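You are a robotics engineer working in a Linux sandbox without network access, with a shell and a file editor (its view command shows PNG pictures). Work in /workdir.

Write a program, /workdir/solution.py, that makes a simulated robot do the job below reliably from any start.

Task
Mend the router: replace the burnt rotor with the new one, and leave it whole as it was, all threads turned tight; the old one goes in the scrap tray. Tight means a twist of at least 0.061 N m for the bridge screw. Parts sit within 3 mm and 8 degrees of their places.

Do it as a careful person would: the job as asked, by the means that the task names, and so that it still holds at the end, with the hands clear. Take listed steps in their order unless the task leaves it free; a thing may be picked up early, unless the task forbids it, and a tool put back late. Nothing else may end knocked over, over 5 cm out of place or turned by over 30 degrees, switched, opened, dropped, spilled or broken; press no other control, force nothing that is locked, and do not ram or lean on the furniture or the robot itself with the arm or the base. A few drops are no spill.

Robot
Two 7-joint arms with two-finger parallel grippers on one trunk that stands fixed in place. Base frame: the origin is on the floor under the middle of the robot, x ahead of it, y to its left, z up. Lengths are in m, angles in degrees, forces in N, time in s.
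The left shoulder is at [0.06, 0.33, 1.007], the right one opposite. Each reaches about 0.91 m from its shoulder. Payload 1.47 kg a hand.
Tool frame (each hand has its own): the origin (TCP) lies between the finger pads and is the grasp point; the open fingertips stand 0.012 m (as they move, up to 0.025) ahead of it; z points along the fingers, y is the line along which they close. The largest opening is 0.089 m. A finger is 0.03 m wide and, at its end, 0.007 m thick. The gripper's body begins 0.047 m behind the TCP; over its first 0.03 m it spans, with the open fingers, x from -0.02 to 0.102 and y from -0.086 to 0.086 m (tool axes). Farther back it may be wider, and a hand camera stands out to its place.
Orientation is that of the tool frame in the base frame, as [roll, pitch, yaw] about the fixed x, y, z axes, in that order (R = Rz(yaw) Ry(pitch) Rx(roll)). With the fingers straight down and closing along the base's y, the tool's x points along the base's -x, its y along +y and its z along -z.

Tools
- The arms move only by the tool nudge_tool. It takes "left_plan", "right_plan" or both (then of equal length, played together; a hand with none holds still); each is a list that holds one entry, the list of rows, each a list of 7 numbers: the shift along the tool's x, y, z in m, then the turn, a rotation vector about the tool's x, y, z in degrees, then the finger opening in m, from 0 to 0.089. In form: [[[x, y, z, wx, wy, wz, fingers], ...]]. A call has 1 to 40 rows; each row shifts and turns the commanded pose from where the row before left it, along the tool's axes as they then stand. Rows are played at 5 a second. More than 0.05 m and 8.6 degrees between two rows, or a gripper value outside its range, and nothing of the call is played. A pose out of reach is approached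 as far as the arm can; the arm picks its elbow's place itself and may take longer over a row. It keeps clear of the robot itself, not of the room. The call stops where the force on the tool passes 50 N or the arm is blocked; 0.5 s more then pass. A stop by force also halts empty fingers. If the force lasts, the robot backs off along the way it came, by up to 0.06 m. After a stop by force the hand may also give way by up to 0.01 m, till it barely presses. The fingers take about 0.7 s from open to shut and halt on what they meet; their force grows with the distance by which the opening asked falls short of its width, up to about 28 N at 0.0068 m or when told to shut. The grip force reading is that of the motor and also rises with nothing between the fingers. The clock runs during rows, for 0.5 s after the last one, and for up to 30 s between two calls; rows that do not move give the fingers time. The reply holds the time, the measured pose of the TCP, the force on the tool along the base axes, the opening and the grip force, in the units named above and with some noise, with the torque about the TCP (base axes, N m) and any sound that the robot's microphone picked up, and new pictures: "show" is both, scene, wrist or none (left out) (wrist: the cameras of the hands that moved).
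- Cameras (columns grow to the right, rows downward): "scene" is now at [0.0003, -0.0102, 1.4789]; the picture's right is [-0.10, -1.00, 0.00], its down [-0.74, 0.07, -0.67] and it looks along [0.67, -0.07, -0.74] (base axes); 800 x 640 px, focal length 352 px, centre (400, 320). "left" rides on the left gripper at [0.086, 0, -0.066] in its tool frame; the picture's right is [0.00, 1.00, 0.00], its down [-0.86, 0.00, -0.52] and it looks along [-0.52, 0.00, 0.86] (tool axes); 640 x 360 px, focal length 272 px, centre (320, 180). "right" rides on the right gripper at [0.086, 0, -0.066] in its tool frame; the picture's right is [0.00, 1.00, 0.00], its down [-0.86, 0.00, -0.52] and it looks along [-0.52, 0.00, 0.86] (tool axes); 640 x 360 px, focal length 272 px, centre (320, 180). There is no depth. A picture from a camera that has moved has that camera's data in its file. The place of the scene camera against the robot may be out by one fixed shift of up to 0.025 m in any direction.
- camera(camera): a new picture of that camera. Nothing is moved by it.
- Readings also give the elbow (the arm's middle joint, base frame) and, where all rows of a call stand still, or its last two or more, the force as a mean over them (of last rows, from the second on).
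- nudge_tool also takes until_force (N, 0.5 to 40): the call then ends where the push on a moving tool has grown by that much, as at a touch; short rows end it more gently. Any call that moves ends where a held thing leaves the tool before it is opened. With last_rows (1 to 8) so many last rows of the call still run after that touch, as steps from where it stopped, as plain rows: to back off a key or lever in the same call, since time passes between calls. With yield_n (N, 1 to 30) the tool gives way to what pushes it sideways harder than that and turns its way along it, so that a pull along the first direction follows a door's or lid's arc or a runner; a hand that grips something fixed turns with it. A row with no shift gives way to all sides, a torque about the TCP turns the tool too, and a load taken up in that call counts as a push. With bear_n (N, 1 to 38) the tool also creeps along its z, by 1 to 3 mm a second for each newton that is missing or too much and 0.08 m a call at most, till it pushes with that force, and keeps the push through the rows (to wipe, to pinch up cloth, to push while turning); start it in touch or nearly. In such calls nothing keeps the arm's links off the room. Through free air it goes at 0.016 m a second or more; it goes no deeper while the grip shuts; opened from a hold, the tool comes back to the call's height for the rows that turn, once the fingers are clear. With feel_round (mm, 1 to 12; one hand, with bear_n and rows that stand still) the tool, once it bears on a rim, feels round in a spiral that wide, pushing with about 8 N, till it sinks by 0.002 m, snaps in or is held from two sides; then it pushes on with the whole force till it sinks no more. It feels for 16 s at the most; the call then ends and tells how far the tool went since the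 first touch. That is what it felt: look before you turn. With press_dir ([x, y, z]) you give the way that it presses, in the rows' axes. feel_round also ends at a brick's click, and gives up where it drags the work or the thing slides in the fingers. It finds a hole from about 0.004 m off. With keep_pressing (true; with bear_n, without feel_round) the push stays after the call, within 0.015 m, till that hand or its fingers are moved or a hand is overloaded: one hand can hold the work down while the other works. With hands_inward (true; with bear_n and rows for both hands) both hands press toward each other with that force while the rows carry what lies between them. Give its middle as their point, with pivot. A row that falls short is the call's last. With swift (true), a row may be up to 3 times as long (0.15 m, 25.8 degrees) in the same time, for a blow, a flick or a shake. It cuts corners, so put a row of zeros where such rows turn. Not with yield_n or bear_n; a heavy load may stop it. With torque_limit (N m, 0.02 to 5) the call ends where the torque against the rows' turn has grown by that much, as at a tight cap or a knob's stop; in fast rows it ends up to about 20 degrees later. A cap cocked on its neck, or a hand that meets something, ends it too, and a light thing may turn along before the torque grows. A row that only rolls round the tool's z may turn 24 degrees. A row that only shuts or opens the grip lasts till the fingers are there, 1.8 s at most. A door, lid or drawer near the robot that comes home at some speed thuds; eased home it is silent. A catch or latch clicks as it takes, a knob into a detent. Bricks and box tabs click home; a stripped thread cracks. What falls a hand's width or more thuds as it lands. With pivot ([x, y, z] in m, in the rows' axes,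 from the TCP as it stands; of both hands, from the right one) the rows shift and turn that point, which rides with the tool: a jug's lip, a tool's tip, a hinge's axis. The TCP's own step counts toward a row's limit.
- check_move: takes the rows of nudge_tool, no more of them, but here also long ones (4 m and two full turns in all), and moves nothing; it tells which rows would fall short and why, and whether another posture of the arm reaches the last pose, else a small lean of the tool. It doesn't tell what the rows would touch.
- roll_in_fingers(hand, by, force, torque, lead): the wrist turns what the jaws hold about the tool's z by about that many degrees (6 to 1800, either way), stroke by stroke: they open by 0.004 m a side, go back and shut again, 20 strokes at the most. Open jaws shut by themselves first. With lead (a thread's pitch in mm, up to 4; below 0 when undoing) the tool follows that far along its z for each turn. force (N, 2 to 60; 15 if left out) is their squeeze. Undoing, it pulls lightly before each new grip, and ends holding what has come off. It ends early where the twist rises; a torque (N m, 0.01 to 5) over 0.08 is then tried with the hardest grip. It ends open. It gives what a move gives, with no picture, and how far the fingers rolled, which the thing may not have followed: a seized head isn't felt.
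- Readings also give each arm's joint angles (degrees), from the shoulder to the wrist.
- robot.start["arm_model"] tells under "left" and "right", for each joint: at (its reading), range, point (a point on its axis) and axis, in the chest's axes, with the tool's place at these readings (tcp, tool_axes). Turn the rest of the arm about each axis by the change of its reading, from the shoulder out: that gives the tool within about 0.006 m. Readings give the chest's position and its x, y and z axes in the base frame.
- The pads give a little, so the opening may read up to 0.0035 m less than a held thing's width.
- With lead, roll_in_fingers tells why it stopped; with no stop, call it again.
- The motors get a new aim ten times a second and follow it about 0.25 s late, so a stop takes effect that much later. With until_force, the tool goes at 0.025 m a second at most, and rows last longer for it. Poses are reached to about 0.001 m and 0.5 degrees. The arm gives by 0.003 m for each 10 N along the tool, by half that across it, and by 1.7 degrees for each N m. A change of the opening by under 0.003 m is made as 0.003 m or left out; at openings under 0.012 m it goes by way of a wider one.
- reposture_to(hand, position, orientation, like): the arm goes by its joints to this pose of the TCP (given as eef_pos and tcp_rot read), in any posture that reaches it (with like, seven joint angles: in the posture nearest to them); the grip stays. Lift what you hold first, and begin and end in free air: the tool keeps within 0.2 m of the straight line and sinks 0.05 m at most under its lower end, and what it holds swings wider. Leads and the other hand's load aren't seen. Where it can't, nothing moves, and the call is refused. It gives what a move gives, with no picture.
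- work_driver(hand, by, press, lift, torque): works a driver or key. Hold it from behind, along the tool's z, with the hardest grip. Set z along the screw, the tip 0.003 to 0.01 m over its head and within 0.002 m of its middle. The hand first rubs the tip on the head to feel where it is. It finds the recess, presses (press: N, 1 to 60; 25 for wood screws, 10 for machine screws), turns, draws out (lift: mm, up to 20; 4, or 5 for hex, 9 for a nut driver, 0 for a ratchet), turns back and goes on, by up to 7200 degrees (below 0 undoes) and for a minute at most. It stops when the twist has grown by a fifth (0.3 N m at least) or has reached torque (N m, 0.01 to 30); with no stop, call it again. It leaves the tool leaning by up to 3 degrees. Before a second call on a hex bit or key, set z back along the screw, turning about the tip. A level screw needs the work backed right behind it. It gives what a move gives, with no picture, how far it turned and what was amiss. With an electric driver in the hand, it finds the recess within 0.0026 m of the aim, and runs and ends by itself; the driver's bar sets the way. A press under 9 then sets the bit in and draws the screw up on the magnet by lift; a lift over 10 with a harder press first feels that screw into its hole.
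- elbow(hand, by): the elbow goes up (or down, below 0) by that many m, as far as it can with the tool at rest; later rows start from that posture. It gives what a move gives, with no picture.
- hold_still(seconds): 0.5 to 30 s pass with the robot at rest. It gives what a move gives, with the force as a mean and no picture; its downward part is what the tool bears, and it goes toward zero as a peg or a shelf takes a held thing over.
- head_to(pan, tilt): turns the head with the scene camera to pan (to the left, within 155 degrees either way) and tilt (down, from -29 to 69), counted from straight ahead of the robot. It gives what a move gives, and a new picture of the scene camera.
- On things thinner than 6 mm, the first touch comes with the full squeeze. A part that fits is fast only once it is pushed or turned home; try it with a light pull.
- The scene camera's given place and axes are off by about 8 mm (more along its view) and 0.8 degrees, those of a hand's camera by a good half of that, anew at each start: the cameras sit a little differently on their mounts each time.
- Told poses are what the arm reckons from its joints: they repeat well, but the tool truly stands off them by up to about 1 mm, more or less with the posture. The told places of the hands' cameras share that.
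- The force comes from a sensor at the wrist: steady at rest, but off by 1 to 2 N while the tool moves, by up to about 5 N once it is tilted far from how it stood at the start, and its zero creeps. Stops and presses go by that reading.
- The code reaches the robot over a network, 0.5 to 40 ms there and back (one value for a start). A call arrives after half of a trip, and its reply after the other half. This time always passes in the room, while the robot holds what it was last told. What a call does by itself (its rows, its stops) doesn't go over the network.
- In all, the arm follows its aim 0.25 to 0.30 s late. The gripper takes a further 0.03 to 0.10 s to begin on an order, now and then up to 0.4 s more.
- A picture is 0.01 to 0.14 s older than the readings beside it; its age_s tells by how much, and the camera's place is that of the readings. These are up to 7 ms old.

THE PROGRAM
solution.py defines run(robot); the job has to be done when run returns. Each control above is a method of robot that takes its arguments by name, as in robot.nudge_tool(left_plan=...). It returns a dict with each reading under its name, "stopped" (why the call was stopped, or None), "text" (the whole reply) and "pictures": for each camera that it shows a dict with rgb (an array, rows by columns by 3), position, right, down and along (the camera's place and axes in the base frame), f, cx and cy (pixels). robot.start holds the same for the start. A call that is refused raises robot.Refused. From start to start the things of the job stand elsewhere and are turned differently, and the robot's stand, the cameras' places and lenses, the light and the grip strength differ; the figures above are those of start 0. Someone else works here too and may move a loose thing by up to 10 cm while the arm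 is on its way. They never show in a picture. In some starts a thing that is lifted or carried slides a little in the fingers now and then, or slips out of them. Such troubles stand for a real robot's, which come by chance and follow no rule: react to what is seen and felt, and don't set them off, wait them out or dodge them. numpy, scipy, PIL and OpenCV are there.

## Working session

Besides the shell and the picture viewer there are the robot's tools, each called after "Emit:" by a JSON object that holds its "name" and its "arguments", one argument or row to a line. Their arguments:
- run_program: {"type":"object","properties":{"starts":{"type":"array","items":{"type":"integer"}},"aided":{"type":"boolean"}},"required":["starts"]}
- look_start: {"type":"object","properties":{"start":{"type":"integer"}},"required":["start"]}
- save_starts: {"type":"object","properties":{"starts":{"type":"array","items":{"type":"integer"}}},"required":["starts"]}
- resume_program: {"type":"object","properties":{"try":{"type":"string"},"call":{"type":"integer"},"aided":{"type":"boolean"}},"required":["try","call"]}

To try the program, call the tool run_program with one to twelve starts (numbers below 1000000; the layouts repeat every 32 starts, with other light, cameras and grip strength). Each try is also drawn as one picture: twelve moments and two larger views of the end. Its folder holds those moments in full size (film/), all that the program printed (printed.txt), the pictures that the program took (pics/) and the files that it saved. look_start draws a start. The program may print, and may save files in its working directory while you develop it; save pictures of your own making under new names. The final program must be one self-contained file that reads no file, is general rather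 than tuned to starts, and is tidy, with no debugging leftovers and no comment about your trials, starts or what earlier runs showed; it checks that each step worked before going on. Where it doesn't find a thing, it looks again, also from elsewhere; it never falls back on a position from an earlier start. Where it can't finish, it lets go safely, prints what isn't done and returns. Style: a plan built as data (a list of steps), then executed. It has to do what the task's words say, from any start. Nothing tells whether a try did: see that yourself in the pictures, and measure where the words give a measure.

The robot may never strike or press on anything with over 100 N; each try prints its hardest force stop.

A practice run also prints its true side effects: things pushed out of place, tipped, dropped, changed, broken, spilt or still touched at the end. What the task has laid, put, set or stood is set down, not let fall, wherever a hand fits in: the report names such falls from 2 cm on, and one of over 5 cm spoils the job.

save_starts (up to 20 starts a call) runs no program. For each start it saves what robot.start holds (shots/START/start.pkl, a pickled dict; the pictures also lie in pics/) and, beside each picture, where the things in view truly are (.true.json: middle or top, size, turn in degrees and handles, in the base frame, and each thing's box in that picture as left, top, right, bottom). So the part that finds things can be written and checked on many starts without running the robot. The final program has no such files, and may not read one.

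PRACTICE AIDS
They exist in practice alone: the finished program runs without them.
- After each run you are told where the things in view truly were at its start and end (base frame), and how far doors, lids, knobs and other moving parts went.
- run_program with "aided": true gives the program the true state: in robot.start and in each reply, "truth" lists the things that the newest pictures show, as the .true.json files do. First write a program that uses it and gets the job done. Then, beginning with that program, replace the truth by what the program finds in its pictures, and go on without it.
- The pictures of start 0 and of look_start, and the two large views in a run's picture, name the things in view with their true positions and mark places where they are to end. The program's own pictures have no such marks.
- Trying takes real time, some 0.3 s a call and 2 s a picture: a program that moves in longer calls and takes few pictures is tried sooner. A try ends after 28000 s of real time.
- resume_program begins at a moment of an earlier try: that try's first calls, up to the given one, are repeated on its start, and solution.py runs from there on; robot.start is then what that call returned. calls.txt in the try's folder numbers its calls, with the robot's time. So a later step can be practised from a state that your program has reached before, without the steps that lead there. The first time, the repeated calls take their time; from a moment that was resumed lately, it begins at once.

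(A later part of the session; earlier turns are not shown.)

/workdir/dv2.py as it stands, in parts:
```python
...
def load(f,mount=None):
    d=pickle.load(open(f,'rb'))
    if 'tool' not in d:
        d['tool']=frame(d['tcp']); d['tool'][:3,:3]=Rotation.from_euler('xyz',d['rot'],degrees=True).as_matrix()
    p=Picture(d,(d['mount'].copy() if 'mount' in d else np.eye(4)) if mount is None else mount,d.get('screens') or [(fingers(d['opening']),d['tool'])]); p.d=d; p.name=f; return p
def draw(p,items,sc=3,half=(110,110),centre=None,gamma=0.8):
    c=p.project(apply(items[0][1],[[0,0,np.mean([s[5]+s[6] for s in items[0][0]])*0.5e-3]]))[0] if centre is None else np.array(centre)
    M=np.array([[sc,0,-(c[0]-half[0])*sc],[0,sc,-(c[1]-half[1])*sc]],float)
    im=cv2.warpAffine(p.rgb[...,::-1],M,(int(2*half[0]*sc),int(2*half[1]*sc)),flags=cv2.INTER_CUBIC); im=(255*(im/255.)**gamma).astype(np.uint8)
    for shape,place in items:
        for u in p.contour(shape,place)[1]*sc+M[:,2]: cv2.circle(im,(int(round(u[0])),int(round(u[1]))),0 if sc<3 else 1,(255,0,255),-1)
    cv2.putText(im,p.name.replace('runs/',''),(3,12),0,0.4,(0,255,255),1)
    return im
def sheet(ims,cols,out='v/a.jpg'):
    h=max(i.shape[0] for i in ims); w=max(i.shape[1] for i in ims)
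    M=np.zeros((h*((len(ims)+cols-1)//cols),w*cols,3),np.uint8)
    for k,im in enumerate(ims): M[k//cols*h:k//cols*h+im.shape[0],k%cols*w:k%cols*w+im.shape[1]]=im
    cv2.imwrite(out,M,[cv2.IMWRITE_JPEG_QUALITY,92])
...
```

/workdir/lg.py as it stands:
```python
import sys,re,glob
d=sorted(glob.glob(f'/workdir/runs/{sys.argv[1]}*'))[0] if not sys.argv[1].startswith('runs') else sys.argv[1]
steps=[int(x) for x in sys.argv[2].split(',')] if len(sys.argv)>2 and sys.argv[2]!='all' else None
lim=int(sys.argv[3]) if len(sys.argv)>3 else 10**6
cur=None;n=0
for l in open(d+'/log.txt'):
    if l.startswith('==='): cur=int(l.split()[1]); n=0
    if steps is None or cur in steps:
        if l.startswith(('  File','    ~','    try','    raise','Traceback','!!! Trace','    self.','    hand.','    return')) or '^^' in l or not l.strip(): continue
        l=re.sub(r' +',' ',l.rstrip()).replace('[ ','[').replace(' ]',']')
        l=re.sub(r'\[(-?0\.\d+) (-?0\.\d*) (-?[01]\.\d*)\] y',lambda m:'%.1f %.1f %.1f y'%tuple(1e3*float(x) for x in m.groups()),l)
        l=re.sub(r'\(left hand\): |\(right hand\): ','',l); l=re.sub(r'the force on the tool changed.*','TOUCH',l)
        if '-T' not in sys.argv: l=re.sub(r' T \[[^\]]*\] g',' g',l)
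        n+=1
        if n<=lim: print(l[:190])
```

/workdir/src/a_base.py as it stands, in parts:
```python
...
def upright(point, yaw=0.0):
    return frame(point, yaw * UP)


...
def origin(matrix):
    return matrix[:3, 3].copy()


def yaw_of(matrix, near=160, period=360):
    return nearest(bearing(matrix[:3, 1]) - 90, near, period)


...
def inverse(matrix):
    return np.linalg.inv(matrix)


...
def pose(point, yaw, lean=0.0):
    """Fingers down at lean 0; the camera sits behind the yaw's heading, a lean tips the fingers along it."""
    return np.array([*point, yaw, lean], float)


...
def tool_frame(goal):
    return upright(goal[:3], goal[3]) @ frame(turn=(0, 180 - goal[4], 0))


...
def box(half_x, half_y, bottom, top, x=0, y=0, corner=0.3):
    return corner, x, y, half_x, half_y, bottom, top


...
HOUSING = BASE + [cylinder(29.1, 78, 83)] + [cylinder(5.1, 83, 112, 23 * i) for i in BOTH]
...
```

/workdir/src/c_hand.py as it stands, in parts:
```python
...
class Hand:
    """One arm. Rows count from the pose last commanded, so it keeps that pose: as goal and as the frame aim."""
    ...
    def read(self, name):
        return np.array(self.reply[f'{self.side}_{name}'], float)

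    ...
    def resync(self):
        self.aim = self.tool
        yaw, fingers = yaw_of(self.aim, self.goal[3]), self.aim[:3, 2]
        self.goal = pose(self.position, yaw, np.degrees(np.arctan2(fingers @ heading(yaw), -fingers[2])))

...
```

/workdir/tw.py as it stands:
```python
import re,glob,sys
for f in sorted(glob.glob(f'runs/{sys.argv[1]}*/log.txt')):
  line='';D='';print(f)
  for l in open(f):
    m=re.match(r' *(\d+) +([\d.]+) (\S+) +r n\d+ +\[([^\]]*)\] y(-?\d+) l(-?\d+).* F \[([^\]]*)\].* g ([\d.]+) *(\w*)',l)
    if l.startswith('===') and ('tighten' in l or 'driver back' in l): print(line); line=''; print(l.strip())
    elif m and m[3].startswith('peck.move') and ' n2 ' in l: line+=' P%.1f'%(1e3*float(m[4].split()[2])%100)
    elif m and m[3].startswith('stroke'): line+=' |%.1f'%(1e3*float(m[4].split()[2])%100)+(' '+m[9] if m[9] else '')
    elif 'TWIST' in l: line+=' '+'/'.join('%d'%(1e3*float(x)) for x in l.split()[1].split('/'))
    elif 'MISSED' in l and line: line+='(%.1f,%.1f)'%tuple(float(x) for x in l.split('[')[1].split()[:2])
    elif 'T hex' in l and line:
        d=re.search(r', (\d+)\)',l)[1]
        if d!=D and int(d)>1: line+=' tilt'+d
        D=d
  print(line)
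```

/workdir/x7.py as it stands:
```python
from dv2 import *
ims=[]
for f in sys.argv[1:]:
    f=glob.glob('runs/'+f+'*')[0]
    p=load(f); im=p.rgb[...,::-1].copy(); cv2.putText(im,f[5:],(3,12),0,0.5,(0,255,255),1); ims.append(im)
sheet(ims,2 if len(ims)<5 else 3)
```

```bash
cd /workdir; python lg.py 041_start21 14 24 | grep -v 'bridge screw' | cut -c1-150; python tw.py 041_start21 | cut -c1-1800
```

```text
=== 14 tighten the first screw (call 292, t 922)
 293 928.0 withdraw.move l n28 298.8 378.6 1083.2 y0 l0 e [-1.2 -1.4 3.2] F [0.5 0.3 0.4] g 0.0 E[0.09 0.62 1.08]
 294 929.0 withdraw.move l n2 300.7 379.6 1079.9 y0 l0 e [0.7 -0.4 -0.1] F [0.3 0.1 0.2] g 0.0
 295 935.8 travel.move r n31 627.8 -167.9 949.5 y-143 l-20 e [-0.8 0.6 -0.7] F [-0.4 0.2 -0.2] g 0.0445 E[0.15 -0.21 1.26]
 296 937.2 pick_up.move r n4 628.9 -168.2 899.8 y-143 l-20 e [0.3 0.3 -0.4] F [-0.6 0.2 -0.1] g 0.0445
 297 941.3 grasp.feel r n18 629.4 -168.5 846.5 y-143 l-20 e [0.8 -0. -0.2] F [-0.5 -0.1 -0.3] g 0.0445
 298 943.1 grasp.fingers r n4 629.0 -168.7 846.6 y-143 l-20 e [0.4 -0.2 -0.1] F [-0.5 0. -0.1] g 0.0248
 T hex screwdriver [(0.633, -0.166, 0.808, -81.0, 0)]
 GRASP driver [-28.85 0.00 86.81 | 0.00 160.00 0.00] mount [0.00 0.00 0.00 | 0.00 0.00 0.00]
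 299 947.1 lift.feel r n17 628.8 -168.0 896.6 y-143 l-20 e [0.2 0.5 -0.1] F [-0.5 0.1 -0.9] g 0.0248
 T hex screwdriver [(0.633, -0.166, 0.858, -81.0, 0)]
 300 951.1 travel.move r n17 544.4 63.5 1001.2 y-95 l-20 e [-0.1 0.3 -0.5] F [-0.7 0.2 -0.7] g 0.0248 E[0.15 -0.18 1.25]
 T hex screwdriver [(0.545, 0.068, 0.963, -33.0, 0)]
 301 953.0 peck.move r n7 543.3 64.6 976.7 y-95 l-20 e [0. -0.1 -0.3] F [-0.4 0.1 -0.6] g 0.0239
 T hex screwdriver [(0.544, 0.069, 0.938, -28.0, 0)]
 302 959.6 peck.feel r n40 543.6 65.0 958.6 y-95 l-20 e [0.3 0.3 9.6] F [-0.5 0.3 0.4] g 0.0239 30 TOUCH
 T hex screwdriver [(0.544, 0.07, 0.92, -28.0, 0)]
 303 960.6 peck.move r n2 543.6 65.0 958.6 y-95 l-20 e [0.3 0.3 1.5] F [-0.7 0.2 2.2] g 0.0239
 304 962.4 peck.move r n6 545.6 61.5 976.6 y-95 l-20 e [-0.1 -0.1 -0.4] F [-0.4 -0.1 -1.] g 0.0239
 T hex screwdriver [(0.546, 0.066, 0.938, -28.0, 0)]
 305 968.8 peck.feel r n40 546.1 62.0 958.2 y-95 l-20 e [0.4 0.4 9.2] F [-0.5 0.3 0.3] g 0.0239 30 TOUCH
 T hex screwdriver [(0.547, 0.066, 0.92, -28.0, 0)]
 306 969.8 peck.move r n2 546.2 61.9 958.2 y-95 l-20 e [0.5 0.3 1.5] F [-0.7 0.1 2.4] g 0.0239
 307 971.4 peck.move r n5 544.0 63.8 961.6 y-95 l-20 e [-0.5 0.6 -0.] F [-0.5 0.3 -0.5] g 0.0239
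runs/041_start21/log.txt

=== 14 tighten the first screw (call 292, t 922)
 P58.6 P58.2 P58.5(0.1,-0.7) P57.9 |57.1 -8 |57.1 -15 |57.1 -20 |57.1 -14 |57.2 -15 |57.2 -6 |57.2 -6 |57.3 -14 |57.3 -14 |57.1 -28 |55.3 -17 |55.5 -15 |55.5 -7 |55.3 -15 |55.5 -16 |55.5 -12 |55.5 P58.9(0.2,0.3) P59.6(-1.4,0.1) P59.5(-1.2,0.8) P58.7 |58.6 -25 |58.4 -18 |58.3 -26 |56.8 -17 |56.5 -16 |56.7 -12 |56.7 -11 |56.4 -17 |56.4 -14 |56.5 -12 |56.5 -16 |56.6 -15 |56.4 1 |56.4 -13 |56.4 -7 |56.5 -5 |56.5 P59.4(1.1,-0.4) P59.5(-0.3,-0.9) P59.4(-0.3,1.3) P58.6 |58.5 -19 |58.2 -13 |57.9 -15 |56.4 -12 |56.4 -8 |56.4 -16 |56.4 -12 |56.2 -10 |56.2 -22 |56.2 -16 |56.3 -6 |56.3 -13 |56.2 -11 |56.2 -7 |56.2 -12 |56.2 -12 |56.2 P58.1 |58.3 -14 |58.3 -12 |58.2 -17 |56.3 -22 |56.3 -17 |56.3 -26 |56.3 -12 |56.2 -17 |56.2 -15 |56.1 -1 |56.1 -10 |56.2 -11 |56.2 -8 |56.1 -14 |56.1 -16 |56.2 -7 |56.2 P59.2(1.2,1.2) P59.2(-0.6,-0.6) P59.3(0.3,-1.2) P58.2 |58.0 -17 |58.1 -23 |58.0 -25 |56.9 -14 |56.2 -20 |56.2 -25 |56.0 -27 |56.1 -22 |56.0 -20 |56.0 -14 |56.1 -12 |56.1 -15 |56.1 -9 |56.1 -10 |56.2 -22 |56.2 -8 |56.2 P58.9(-0.8,-0.2) P57.8 |58.0 -34 |57.9 -22 |57.6 -29 |56.3 -24 |56.3 -21 |56.1 -18 |56.0 -18 |56.0 -21 |56.0 -24 |55.9 -13 |55.9 -21 |55.9 -21 |56.0 -16 |56.0 -18 |56.0 -24 |56.1 -26 |56.4 P59.0(1.1,0.5) P58.9(-1.0,-0.9) P59.0(0.9,-1.4) P58.0 |57.9 -35 |58.0 -24 |57.8 -32 |56.3 -24 |56.1 -31 |55.9 -25 |55.9 -33 |55.9 -19 |55.8 -25 |55.8 -27 |55.8 -20 |55.9 -26 |55.9 -20 |55.9 -13 |56.1 2 |56.1 39 |56.3 P58.2 |57.8 -35 |57.7 -29 |57.4 -36 |55.9 -36 |55.9 -25 |55.9 19 |55.9 57 |55.9 100 |55.9 115 |56.0 131 |55.8 198 |55.8
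=== 15 tighten the second screw (call 504, t 1317)
 P60.8 P60.7 P60.7(-0.6,-0.6) P60.8(-0.7,-0.5) P59.0 |58.5 -26 |58.1 -19 |58.0 -26 |57.9 -19 |57.9 -12 |57.7 -21 |57.7 -25 |57.7 -26 |57.7 -22 |57.8 -17 |57.8 -13 |57.8 -20 |57.7 -23 |57.9 -12 |57.9 -14 |57.6 -3 |57.7 P60.0 |59.6 -31 |59.3 -31 |58.1 -28 |57.6 -29 |57.5 -37 |57.6 -24 |57.6 -38 |57.6 -28 |57.6 -32 |57.6 -29 |57.5 -24 |57.5 -34 |57.6 -25 |57.6 -23 |57.4 -29 |57.4 -28 |57.4 P59.4 |59.4 -19 |59.4 -30 |59.4 -30 |59.3 -37 |58.1 -37 |57.3 -41 |57.3 -30 |57.3 -31 |57.2 -31 |57.2 -24 |57.2 -27 |57.5 -29 |57.5 -30 |57.3 -27 |57.3 -23 |57.7 -27 |57.4 P59.3 |59.3 -22 |59.4 -21 |59.3 -25 |58.9 -29 |57.4 -14 |57.4 -33 |57.2 -25 |57.2 -37 |57.2 -33 |57.2 -26 |57.2 -24 |57.4 -28 |57.3 -27 |57.3 -23 |57.5 -32 |57.5 -24 |57.5 P59.5 |59.4 -33 |59.4 -24 |59.0 -21 |58.9 -23 |57.2 -26 |57.2 -28 |57.2 -26 |57.3 -37 |57.3 -24 |57.3 -30 |57.4 -23 |57.4 -31 |57.2 -18 |57.2 -20 |57.2 -16 |57.2 -14 |57.2(-0.0,0.1) P59.1 |59.0 -20 |59.0 -23 |58.7 -40 |57.1 -24 |57.1 -23 |57.1 -18 |57.1 -14 |57.1 -23 |57.1 -13 |57.2 -20 |57.2 -19 |57.2 -29 |57.1 -16 |57.1 -20 |57.1 -25 |57.2 -16 |57.3 P58.8 |58.8 -17 |58.7 -20 |58.7 -24 |58.5 -30 |57.1 -24 |57.1 -11 |57.1 -12 |57.1 -20 |57.1 -18 |57.0 -23 |56.9 -14 |56.9 -10 |56.8 -13 |56.8 -16 |56.9 -16 |56.9 -16 |56.9(-0.1,-0.6) P60.0 |59.9 -19 |58.7 -11 |58.7 -23 |58.6 -24 |56.9 -27 |56.9 -11 |57.0 -23 |57.0 -18 |57.1 -17 |57.1 -18 |57.1 -20 |57.1 -13 |57.0 -16 |56.6 -22 |56.6 -22 |56.7 -24 |56.8(0.7,0.0) P59.8 |59.8 -23 |59.9 -23 |59.8 -26 |59.9 -26 |59.9 -12 |59.9 -21 |59.9 -19 |58.9 -34 |58.8 -23 |58.7 -21 |57.1 -18 |56.6 -15 |56.6 -28 |56.8 -30 |56.7 -23 |56.7 -21 |56.7(-0.3,0.2) P59.8 |59.8 -31 |59.7 -13 |59.6 -27 |59.6 -23 |59.6 -18 |59.6 -27 |59.7 -21 |59.7 -19 |59.7 -28 |59.7 -27 |59.8 -18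 |59.8 -20 |59.8 -31 |59.7 -25 |59.7 -22 |59.7 -13 
=== 16 put the driver back (call 837, t 1930)
```

```bash
cd /workdir; python lg.py 041_start21 11,12,13 300 | grep -v -e picture -e look_round -e 'support locate' -e 'twirl l n40' | cut -c1-140 | sed -n 19,95p
```

```text
!!! Trouble('the bridge has slipped from the fingers')
 225 662.0 back_off.fingers l n4 476.7 195.7 915.2 y99 l0 e [-0.4 0.4 0.4] F [0.5 -0.4 0.1] g 0.0
 226 663.5 let_go.fingers l n4 476.7 195.7 915.2 y99 l0 e [-0.4 0.4 0.4] F [0.5 -0.3 0.1] g 0.0079
 227 666.1 back_off.feel l n10 476.8 194.8 956.1 y99 l0 e [-0.3 -0.5 1.3] F [0.4 -0.6 0.] g 0.0079
=== 11 put the bridge on (call 227, t 666)
 find bridge ('[476.89 194.21 740.80 | 0.00 0.00 103.25]', 'support 0.66') 3.7s
 find bridge ('[491.30 199.70 749.14 | 65.94 -45.66 -58.44]', 'support 0.26') 8.3s
 236 699.9 travel.move l n26 476.5 194.1 950.7 y103 l0 e [-0.4 -0.1 0.7] F [0.1 -0.4 0.2] g 0.0439 E[0.15 0.46 1.26]
 238 701.8 pick_up.move l n6 476.0 194.5 812.8 y103 l0 e [-0.9 0.3 0.6] F [0.5 0. 0.2] g 0.0439
 240 703.0 pick_up.move l n3 476.0 195.2 809.7 y103 l0 e [-0.9 1. 0.5] F [0.4 -0.2 0.2] g 0.0439
 241 706.2 grasp.feel l n13 476.3 195.3 771.3 y103 l0 e [-0.6 1.1 0.5] F [0.3 0. 0.3] g 0.0439
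 242 708.0 grasp.fingers l n4 476.4 195.1 771.4 y103 l0 e [-0.5 0.9 0.6] F [0.4 0.2 0.3] g 0.0236
 T bridge screw [(0.471, 0.218, 0.751, 136.0, 12), (0.482, 0.173, 0.751, 168.0, 12)]
 GRASP bridge [1.14 0.00 30.59 | -0.00 -179.70 -0.00] mount [-0.95 1.31 -1.49 | 0.00 -0.00 -0.00]
 244 712.0 lift.feel l n17 476.4 195.0 821.6 y103 l0 e [-0.5 0.8 0.8] F [0.5 0.2 -0.8] g 0.0236
 T bearing bridge [(0.477, 0.195, 0.801, -76.0, 0)]
 T bridge screw [(0.471, 0.218, 0.797, 136.0, 0), (0.481, 0.173, 0.797, 168.0, 0)]
 245 714.0 travel.move l n7 476.8 194.2 950.3 y103 l0 e [-0.1 -0. 0.3] F [0.4 -0.1 -0.3] g 0.0236
 T bearing bridge [(0.477, 0.193, 0.929, -76.0, 0)]
 T bridge screw [(0.472, 0.216, 0.926, 136.0, 0), (0.482, 0.172, 0.926, 168.0, 0)]
 246 716.2 travel.move l n8 548.6 44.0 949.0 y99 l0 e [0.4 -0. -1.] F [0.6 0.4 -0.6] g 0.0236
 T bearing bridge [(0.549, 0.043, 0.929, -81.0, 1)]
 T bridge screw [(0.545, 0.067, 0.925, 132.0, 1), (0.553, 0.021, 0.925, 164.0, 1)]
 T bearing bridge [(0.549, 0.044, 0.929, -81.0, 1)]
 support look_in_hand 0.44
 support look_in_hand 0.45
 HELD bridge change [0.00 -0.00 -0.11 | 0.00 -0.16 -0.00]
 248 717.7 insert.move l n4 547.8 44.1 911.1 y99 l0 e [-0.4 0.1 -0.3] F [0. 0.3 -0.2] g 0.0236
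 T bearing bridge [(0.548, 0.044, 0.891, -81.0, 1)]
 T bridge screw [(0.545, 0.067, 0.887, 132.0, 1), (0.552, 0.021, 0.887, 164.0, 1)]
 249 725.3 insert.feel l n38 548.5 44.1 878.2 y99 l0 e [0.3 0.1 4.8] F [0.3 -0.3 0.4] g 0.0236 35 TOUCH
 T new rotor [(0.549, 0.044, 0.81, -47.0, 1)]
 T bearing bridge [(0.549, 0.044, 0.858, -81.0, 0)]
 T bridge screw [(0.545, 0.067, 0.859, 131.0, 0), (0.552, 0.021, 0.859, 164.0, 0)]
 250 726.9 let_go.fingers l n4 548.5 44.1 878.2 y99 l0 e [0.3 0.1 0.] F [0.3 -0.3 0.1] g 0.0416
 251 728.5 release.move l n5 548.3 44.2 928.5 y99 l0 e [0.1 0.2 0.3] F [-0.1 -0.5 0.] g 0.0416
 support release 0.42
=== 12 run the first screw in (call 252, t 728)
 253 729.5 reach_screw.move l n2 548.3 44.2 928.4 y99 l0 e [0.1 0.2 0.2] F [-0.2 -0.5 0.] g 0.0416
 254 731.1 reach_screw.move l n5 542.8 75.6 904.2 y99 l0 e [-0.3 -0. 0.3] F [0.4 0.1 0.1] g 0.0
 255 735.4 head_gap.feel l n23 543.1 75.8 893.7 y99 l0 e [-0. 0.2 5.8] F [0.1 0.1 0.5] g 0.0 19 TOUCH
 T bridge screw [(0.545, 0.067, 0.859, 132.0, 0), (0.552, 0.021, 0.859, 164.0, 0)]
 GAP 3.10
 256 736.4 reach_screw.move l n2 543.0 76.2 903.9 y99 l0 e [-0.1 0.6 0.] F [0. -0.2 -0.1] g 0.0
 257 738.0 reach_screw.move l n4 543.0 76.2 903.8 y99 l0 e [-0.1 0.6 -0.1] F [0. -0.1 0.] g 0.016
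 258 744.9 straddle.feel l n35 543.2 75.9 884.3 y99 l0 e [0.1 0.3 4.4] F [0.2 0. 0.6] g 0.016 32 TOUCH
 259 745.9 straddle.move l n2 543.3 75.9 884.4 y99 l0 e [0.2 0.3 -0.4] F [0.2 -0.1 0.3] g 0.016
 260 747.4 straddle.fingers l n4 543.1 75.7 884.7 y99 l0 e [-0. 0.1 -0.1] F [-0.5 -0.6 1.1] g 0.0079
 T new rotor [(0.549, 0.043, 0.81, -47.0, 1)]
 T bearing bridge [(0.549, 0.043, 0.858, -80.0, 0)]
 T bridge screw [(0.545, 0.067, 0.859, 131.0, 0), (0.552, 0.021, 0.859, 164.0, 0)]
 261 748.8 straddle.fingers l n4 543.3 75.9 884.7 y99 l0 e [0.2 0.3 -0.1] F [1.3 0.4 0.1] g 0.0128
 262 750.4 twirl.move l n5 538.4 74.6 887.1 y129 l0 e [-0. 1.1 -0.1] F [0.5 -0.1 0.] g 0.0128
 T bridge screw [(0.545, 0.067, 0.859, -104.0, 0), (0.552, 0.021, 0.859, 164.0, 0)]
 T bridge screw [(0.545, 0.067, 0.858, 24.0, 0), (0.552, 0.021, 0.859, 164.0, 0)]
 T bridge screw [(0.545, 0.067, 0.858, 147.0, 0), (0.552, 0.021, 0.859, 164.0, 0)]
 T bridge screw [(0.545, 0.067, 0.857, -80.0, 0), (0.552, 0.021, 0.859, 164.0, 0)]
 T bridge screw [(0.545, 0.067, 0.857, 39.0, 0), (0.552, 0.021, 0.859, 164.0, 0)]
 T bridge screw [(0.545, 0.067, 0.856, 160.0, 0), (0.552, 0.021, 0.859, 164.0, 0)]
 T bridge screw [(0.545, 0.067, 0.856, -80.0, 0), (0.552, 0.021, 0.859, 164.0, 0)]
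 270 827.2 run_screw_in.twirl l n20 538.3 73.9 886.7 y129 l0 e [-0.1 0.4 -0.5] F [0.3 -0.2 0.2] g 0.0124
 T bridge screw [(0.545, 0.067, 0.855, 160.0, 0), (0.552, 0.021, 0.859, 164.0, 0)]
 271 828.2 reach_screw.move l n2 538.6 73.7 903.6 y129 l0 e [0.2 0.2 -0.3] F [0.3 0.5 0.3] g 0.0124
 272 830.2 reach_screw.move l n7 542.7 76.6 904.4 y99 l0 e [-0.4 1. 0.5] F [0.6 0.1 0.3] g 0.0
 273 835.4 head_gap.feel l n23 542.8 75.7 889.9 y99 l0 e [-0.3 0.1 2.] F [0.3 -0.3 0.8] g 0.0 23 TOUCH
 GAP -0.70
=== 13 run the second screw in (call 273, t 835)
 274 836.4 reach_screw.move l n2 542.9 76.0 904.2 y99 l0 e [-0.2 0.4 -0.1] F [0.4 -0.1 0.3] g 0.0
 275 837.9 reach_screw.move l n5 553.5 11.1 903.5 y99 l0 e [0. 0.6 -0.8] F [0.7 0.1 -0.2] g 0.0
 276 842.1 head_gap.feel l n23 553.4 10.7 893.2 y99 l0 e [-0.1 0.2 4.9] F [0.6 -0.1 0.4] g 0.0 18 TOUCH
 GAP 2.20
 277 843.1 reach_screw.move l n2 553.3 11.3 904.5 y99 l0 e [-0.2 0.8 0.2] F [0.8 -0.1 -0.2] g 0.0
 278 844.6 reach_screw.move l n4 553.3 11.2 904.5 y99 l0 e [-0.2 0.7 0.2] F [0.7 -0.1 -0.1] g 0.016
 279 851.7 straddle.feel l n35 553.4 10.9 883.9 y99 l0 e [-0.1 0.4 3.6] F [0.6 -0.1 0.5] g 0.016 33 TOUCH
 280 852.7 straddle.move l n2 553.4 10.9 884.0 y99 l0 e [-0.1 0.4 -0.4] F [0.6 -0.1 0.4] g 0.016
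 281 854.5 straddle.fingers l n4 553.5 10.9 884.4 y99 l0 e [0. 0.4 0.] F [0.9 -0.1 0.2] g 0.0079
 T new rotor [(0.549, 0.044, 0.81, -47.0, 1)]
```

```bash
cd /workdir; cp -r src old/src_041; cat src/a_base.py src/b_vision.py src/c_hand.py > solution.py; cat >> solution.py <<'E'

def run(robot):
    h=Hand(robot,'right'); h.opening=0
    print(h.goal, h.read('joint angles'))
    goal=pose((0.718,-0.173,1.002),-327,30)
    g0,a0=h.goal.copy(),h.aim.copy()
    rows=h.rows(goal,0.04)
    r=robot.check_move(right_plan=[rows]); print([k for k in r]); print(r['text'][:1200])
    r=robot.nudge_tool(right_plan=[rows]); print(r['stopped']); print(r['text'][:500]); print(r['right_joint angles'], [k for k in r if not k.startswith(('left','right'))])
    h.reply=r; h.resync()
    T=tool_frame(goal); rpy=Rotation.from_matrix(T[:3,:3]).as_euler('xyz',True)
    try:
        r=robot.reposture_to(hand='right',position=goal[:3].tolist(),orientation=rpy.tolist(),like=[57.9,-23.9,-19.9,113.9,-7.9,88.8,160]); print(r['stopped'],r['text'][:300],r['time_s'],r['right_joint angles'],r['right_eef_pos'],r['right_tcp_rot'])
    except robot.Refused as e: print('REF',e)
    goal=pose((0.37,-0.2,1.1),-160,0)
    T=tool_frame(goal); rpy=Rotation.from_matrix(T[:3,:3]).as_euler('xyz',True)
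    try:
        r=robot.reposture_to(hand='right',position=goal[:3].tolist(),orientation=rpy.tolist(),like=[57.9,-23.9,-19.9,113.9,-7.9,88.8,0]); print(r['stopped'],r['text'][:300],r['time_s'],r['right_joint angles'],r['right_eef_pos'],r['right_tcp_rot'])
    except robot.Refused as e: print('REF',e)
E
```

```text
(no output)
```

Emit:
{"name": "resume_program", "arguments": {
  "try": "041_start16",
  "call": 285,
  "aided": true
}}

```text
start 16: the program ran to its end; ended at 995 s after 4 calls; force stops 0; side effects: rt driver is still touched; picture: runs/042_start16/film.png
truly, at the start (base frame, m): new rotor middle [0.775, 0.088, 0.8], turned -48.0 degrees; router cap middle [0.649, 0.044, 0.856], turned -81.0 degrees; scrap tray inside top [0.549, -0.183, 0.744], turned -72.0 degrees; scrap tray middle [0.549, -0.183, 0.754], turned -72.0 degrees
truly, at the end (base frame, m): new rotor middle [0.648, 0.044, 0.81], turned -63.0 degrees; brush ring middle [0.648, 0.044, 0.835], turned -81.0 degrees; bearing bridge middle [0.649, 0.044, 0.858], turned -81.0 degrees; router cap middle [0.505, 0.124, 0.778], turned -81.0 degrees; burnt rotor middle [0.544, -0.176, 0.761], turned -162.0 degrees; scrap tray inside top [0.549, -0.183, 0.744], turned -72.0 degrees; hex screwdriver middle [0.375, -0.198, 1.062], turned -6.0 degrees; scrap tray middle [0.549, -0.183, 0.754], turned -72.0 degrees
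[ 9.03800000e-01 -1.58100000e-01  1.00190000e+00 -1.84372679e+02
 -5.97001908e+01] [ 167.7  -68.8 -116.1   52.5 -108.3   43.    63.3]
['stopped', 'text', 'right hand would fall short', 'truth', 'pictures']
right hand would fall short: row 6 (row 6: joint 1 at its end (1 is at the shoulder); short by 0.003 m and 1.0 degrees; another posture of the arm reaches the last pose)
None
time_s: 990.9
left_eef_pos: [0.2998, 0.3798, 1.0801]
left_tcp_rot: [179.9, 0.1, 179.9]
left_force: [0.2, -0.3, -0.5]
left_torque: [0.06, 0.04, -0.02]
left_opening: 0.0
left_grip_force: 18.5
left_joint angles: [63.2, -68.6, -34.3, 132.1, -33.9, 108.9, -143.2]
left_elbow: [-0.0289, 0.5732, 1.1541]
right_eef_pos: [0.8203, -0.1729, 1.0011]
right_tcp_rot: [-179.5, -39.5, -37.3]
right_force: [-0.3, -0.4, -0.5]
right_torque: [0.13, -0.06, 0.09]
right_opening: 0.024
right_grip_force: 24.7
right_joint an
[175.3, -74.4, -86.7, 46.6, -119.5, 93.7, 74.6] ['stopped', 'text', 'time_s', 'chest position', 'chest axes', 'head pan, tilt', 'truth', 'pictures']
REF it found no way there; nothing moved
None time_s: 994.5
left_eef_pos: [0.2998, 0.3798, 1.0801]
left_tcp_rot: [179.9, 0.1, 179.9]
left_force: [0.1, -0.2, -0.6]
left_torque: [0.06, 0.04, -0.01]
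left_opening: 0.0
left_grip_force: 19.5
left_joint angles: [63.2, -68.6, -34.3, 132.1, -33.9, 108.9, -143.2]
left_elbow: [-0.0289, 0.5732, 1.1541]
rig 994.5 [48.6, -29.1, -19.0, 120.7, -9.1, 87.2, 12.5] [0.3697, -0.2006, 1.0998] [-179.9, 0.1, 19.8]
```

```bash
cd /workdir; grep -h 'withdraw.move' runs/041_start{5,6,15,21}/log.txt | grep ' r n' | sed 's/ e \[.*E\[/ E[/' | cut -c1-120; grep -B3 -A3 blocked runs/039_start17/log.txt | cut -c1-220 | head -14; ls runs/039_start17/film | head -20
```

```text
   1    2.6 withdraw.move            r n10 [ 0.2998 -0.4599  1.08  ] y0 l0 e [-0.2  0.1  0. ] F [0.1 0.1 0.1] T [-0.01  
 351 1082.4 withdraw.move            r n33 [ 0.2994 -0.4598  1.0802] y0 l0 E[-0.08 -0.54  1.17]  
   1    2.6 withdraw.move            r n10 [ 0.2997 -0.4605  1.08  ] y0 l0 e [-0.3 -0.5  0. ] F [-0.1  0.   0.1] T [ 0.0
 338 1102.8 withdraw.move            r n35 [ 0.2997 -0.4597  1.0799] y0 l0 E[-0.09 -0.53  1.17]  
   1    3.0 withdraw.move            r n12 [ 0.3004 -0.46    1.0798] y0 l0 e [ 0.4 -0.  -0.2] F [-0.2  0.7  0. ] T [-0.0
 326 1058.1 withdraw.move            r n34 [ 0.3006 -0.4594  1.0802] y0 l0 E[-0.08 -0.53  1.17]  
   1    2.4 withdraw.move            r n9  [ 0.2998 -0.4599  1.0802] y0 l0 e [-0.2  0.1  0.2] F [ 0.1  0.3 -0.1] T [-0.0
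 846 1958.7 withdraw.move            r n33 [ 0.3008 -0.4591  1.0795] y0 l0 E[-0.09 -0.53  1.18]  
     picture p16_061.pkl
     support release 0.53 
=== 17 put the cap on (call 369, t 1223)
 370 1231.4 withdraw.move            r n36 [ 0.3157 -0.4423  1.0753] y0 l0 e [15.7 17.7 -4.7] F [0.7 0.6 0.5] T [-0.09  0.11 -0.02] g 0.042   36 (right hand): the arm was blocked (forearm on someth
!!! Trouble('stopped in row 36 (right hand): the arm was blocked (forearm on something outside); the commanded pose is now the measured one')
 371 1234.0 back_off.feel            r n10 [ 0.3154 -0.442   1.1155] y-4 l-1 e [-0.3  0.3  0.2] F [0.7 0.3 0.1] T [-0.05  0.11 -0.01] g 0.042  
=== 17 put the cap on (call 371, t 1234)
 372 1235.3 withdraw.move            r n4  [ 0.3003 -0.4597  1.0796] y0 l0 e [ 0.3  0.3 -0.4] F [0.9 0.5 0.4] T [-0.07  0.13 -0.01] g 0.042  
00_0s.png
01_49s.png
02_89s.png
03_135s.png
04_197s.png
05_289s.png
06_413s.png
07_584s.png
08_819s.png
09_963s.png
10_1136s.png
11_1298s.png
```

View /workdir/runs/039_start17/film/11_1298s.png

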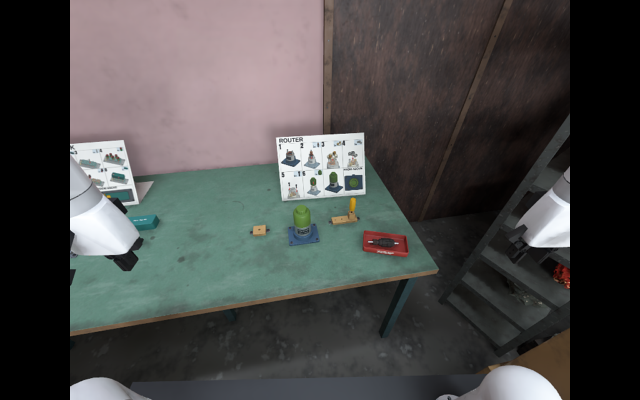

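```bash
cd /workdir; ls runs/041_start10/p14* | xargs -n1 basename | tr '\n' ' '; python x7.py 041_start10/p14_04{6,7,8,9}; python lg.py 041_start10 14 200 | grep -e 'T hex' -e 'support locate' | cut -c1-120 | tail -14
```

```text
p14_041.pkl p14_042.pkl p14_043.pkl p14_044.pkl p14_045.pkl p14_046.pkl p14_047.pkl p14_048.pkl p14_049.pkl p14_050.pkl p14_051.pkl p14_052.pkl p14_053.pkl  T hex screwdriver [(0.632, -0.165, 0.935, -81.0, 0)]
 T hex screwdriver [(0.622, 0.071, 0.752, -176.0, 91)]
 support locate 0.53 [621.44 125.90 751.40 | 90.00 0.85 0.85]
 support locate 0.03 [631.53 -165.56 786.28 | -0.00 -0.00 -142.56]
 support locate -0.03 [631.53 -165.56 754.28 | -0.00 -0.00 -142.56]
 support locate 0.53 [621.28 125.78 749.03 | 88.20 0.91 0.94]
 support locate 0.01 [631.50 -165.37 784.54 | 3.15 5.28 -142.46]
 support locate 0.03 [632.04 -164.88 757.30 | 3.40 3.64 -142.49]
 support locate 0.48 [627.91 -32.34 751.40 | 3.75 -125.54 -125.54]
 support locate 0.05 [631.53 -165.56 784.28 | -0.00 -0.00 -142.56]
 support locate 0.47 [621.44 125.90 751.40 | 90.00 0.85 0.85]
 support locate 0.48 [627.72 -31.24 748.54 | 3.57 -121.86 -129.09]
 support locate 0.02 [627.74 -164.21 783.83 | 3.04 -2.25 -142.52]
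 support locate 0.50 [618.65 125.14 752.44 | 90.14 2.60 2.60]
```

View /workdir/v/a.jpg

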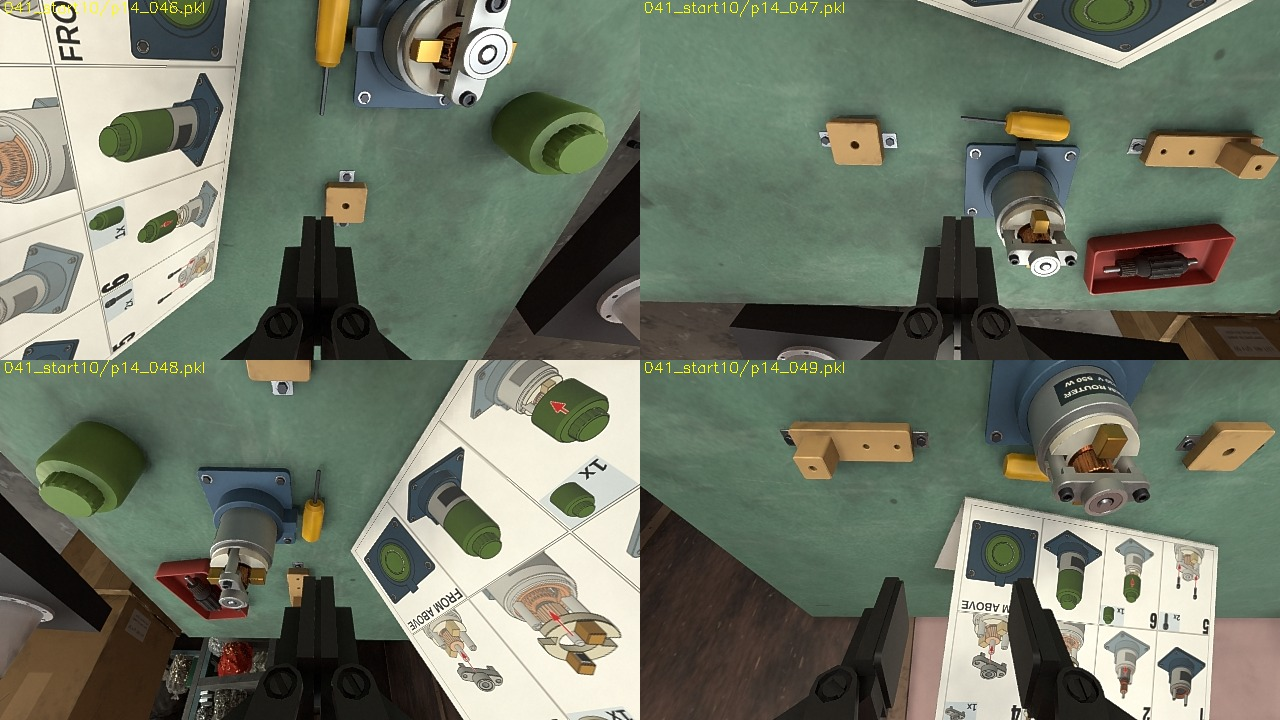

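```bash
cd /workdir; cat > t.py <<'E'
from dv2 import *
ps=[load(f'runs/041_start10/p14_04{i}.pkl') for i in (6,7,8,9)]
R=[pl for sh,pl in ps[1].screens if sh==HOUSING][0]
LUG=[box(8,10,7.2,30.3,0,-45)]
rack=upright((0.6315,-0.1655,R[2,3]),yaw_of(R))
RACK=[box(12,13,0,46), box(49,13,0,14,37)]
ims=[]
for p in ps[:3]:
    p.screens=[(HOUSING,R)]; ims.append(draw(p,[(LUG,R)],4,(55,45)))
for p in (ps[1],ps[3],load('runs/041_start17/p08_031.pkl')):
    p.screens=[]
    if '17' in p.name[:20]:
        R2=upright((0.648,0.0437,0.7393),99); rack=upright((0.7325,-0.165,0.7393),99)
    ims.append(draw(p,[(RACK,rack)],2.2,(100,82)))
sheet(ims,3)
import glob,re
for f in sorted(glob.glob('runs/0[34]*/log.txt')):
    t=open(f).read(); a=re.search(r'T hex screwdriver \[\(([^)]*)\)',t); b=re.search(r'T router cap \[\(([^)]*)\)',t)
    if a and b:
        a=np.array(eval(a[1])); b=np.array(eval(b[1])); print(f[5:16],origin(inverse(upright(b[:3],99))@upright(a[:3]))[:2],a[3],end=' | ')
E
python t.py
```

```text
030_start0/ [-0.322 -0.18 ] -81.0 | 031_start0/ [-0.322 -0.18 ] -81.0 | 032_start0/ [-0.322 -0.18 ] -81.0 | 033_start0/ [-0.322 -0.18 ] -81.0 | 034_start3/ [-0.322 -0.18 ] -81.0 | 035_start0/ [-0.322 -0.18 ] -81.0 | 036_start36 [-0.219 -0.049] -81.0 | 036_start37 [-0.22  -0.049] -81.0 | 036_start38 [-0.22  -0.049] -81.0 | 036_start42 [-0.22  -0.049] -81.0 | 036_start45 [-0.22  -0.049] -81.0 | 036_start47 [-0.219 -0.049] -81.0 | 036_start48 [-0.22  -0.049] -81.0 | 036_start50 [-0.22  -0.049] -81.0 | 036_start51 [-0.22  -0.049] -81.0 | 036_start52 [-0.22  -0.049] -81.0 | 036_start54 [-0.221 -0.05 ] -81.0 | 036_start55 [-0.219 -0.049] -81.0 | 037_start36 [-0.321 -0.18 ] -81.0 | 038_start36 [-0.219 -0.049] -81.0 | 038_start45 [-0.22  -0.049] -81.0 | 038_start48 [-0.22  -0.049] -81.0 |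 038_start50 [-0.22  -0.049] -81.0 | 039_start11 [-0.219 -0.049] -81.0 | 039_start17 [-0.22  -0.049] -81.0 | 039_start21 [-0.22  -0.049] -81.0 | 039_start36 [-0.219 -0.049] -81.0 | 039_start4/ [-0.219 -0.049] -81.0 | 039_start48 [-0.22  -0.049] -81.0 | 039_start50 [-0.22  -0.049] -81.0 | 039_start8/ [-0.22  -0.049] -81.0 | 040_start4/ [-0.219 -0.05 ] -77.0 | 041_start10 [-0.22  -0.049] -81.0 | 041_start13 [-0.22  -0.049] -81.0 | 041_start15 [-0.219 -0.049] -81.0 | 041_start16 [-0.22  -0.049] -81.0 | 041_start17 [-0.22  -0.049] -81.0 | 041_start18 [-0.22  -0.049] -81.0 | 041_start19 [-0.219 -0.049] -81.0 | 041_start21 [-0.22  -0.049] -81.0 | 041_start5/ [-0.219 -0.049] -81.0 | 041_start6/ [-0.22  -0.049] -81.0 | 
```

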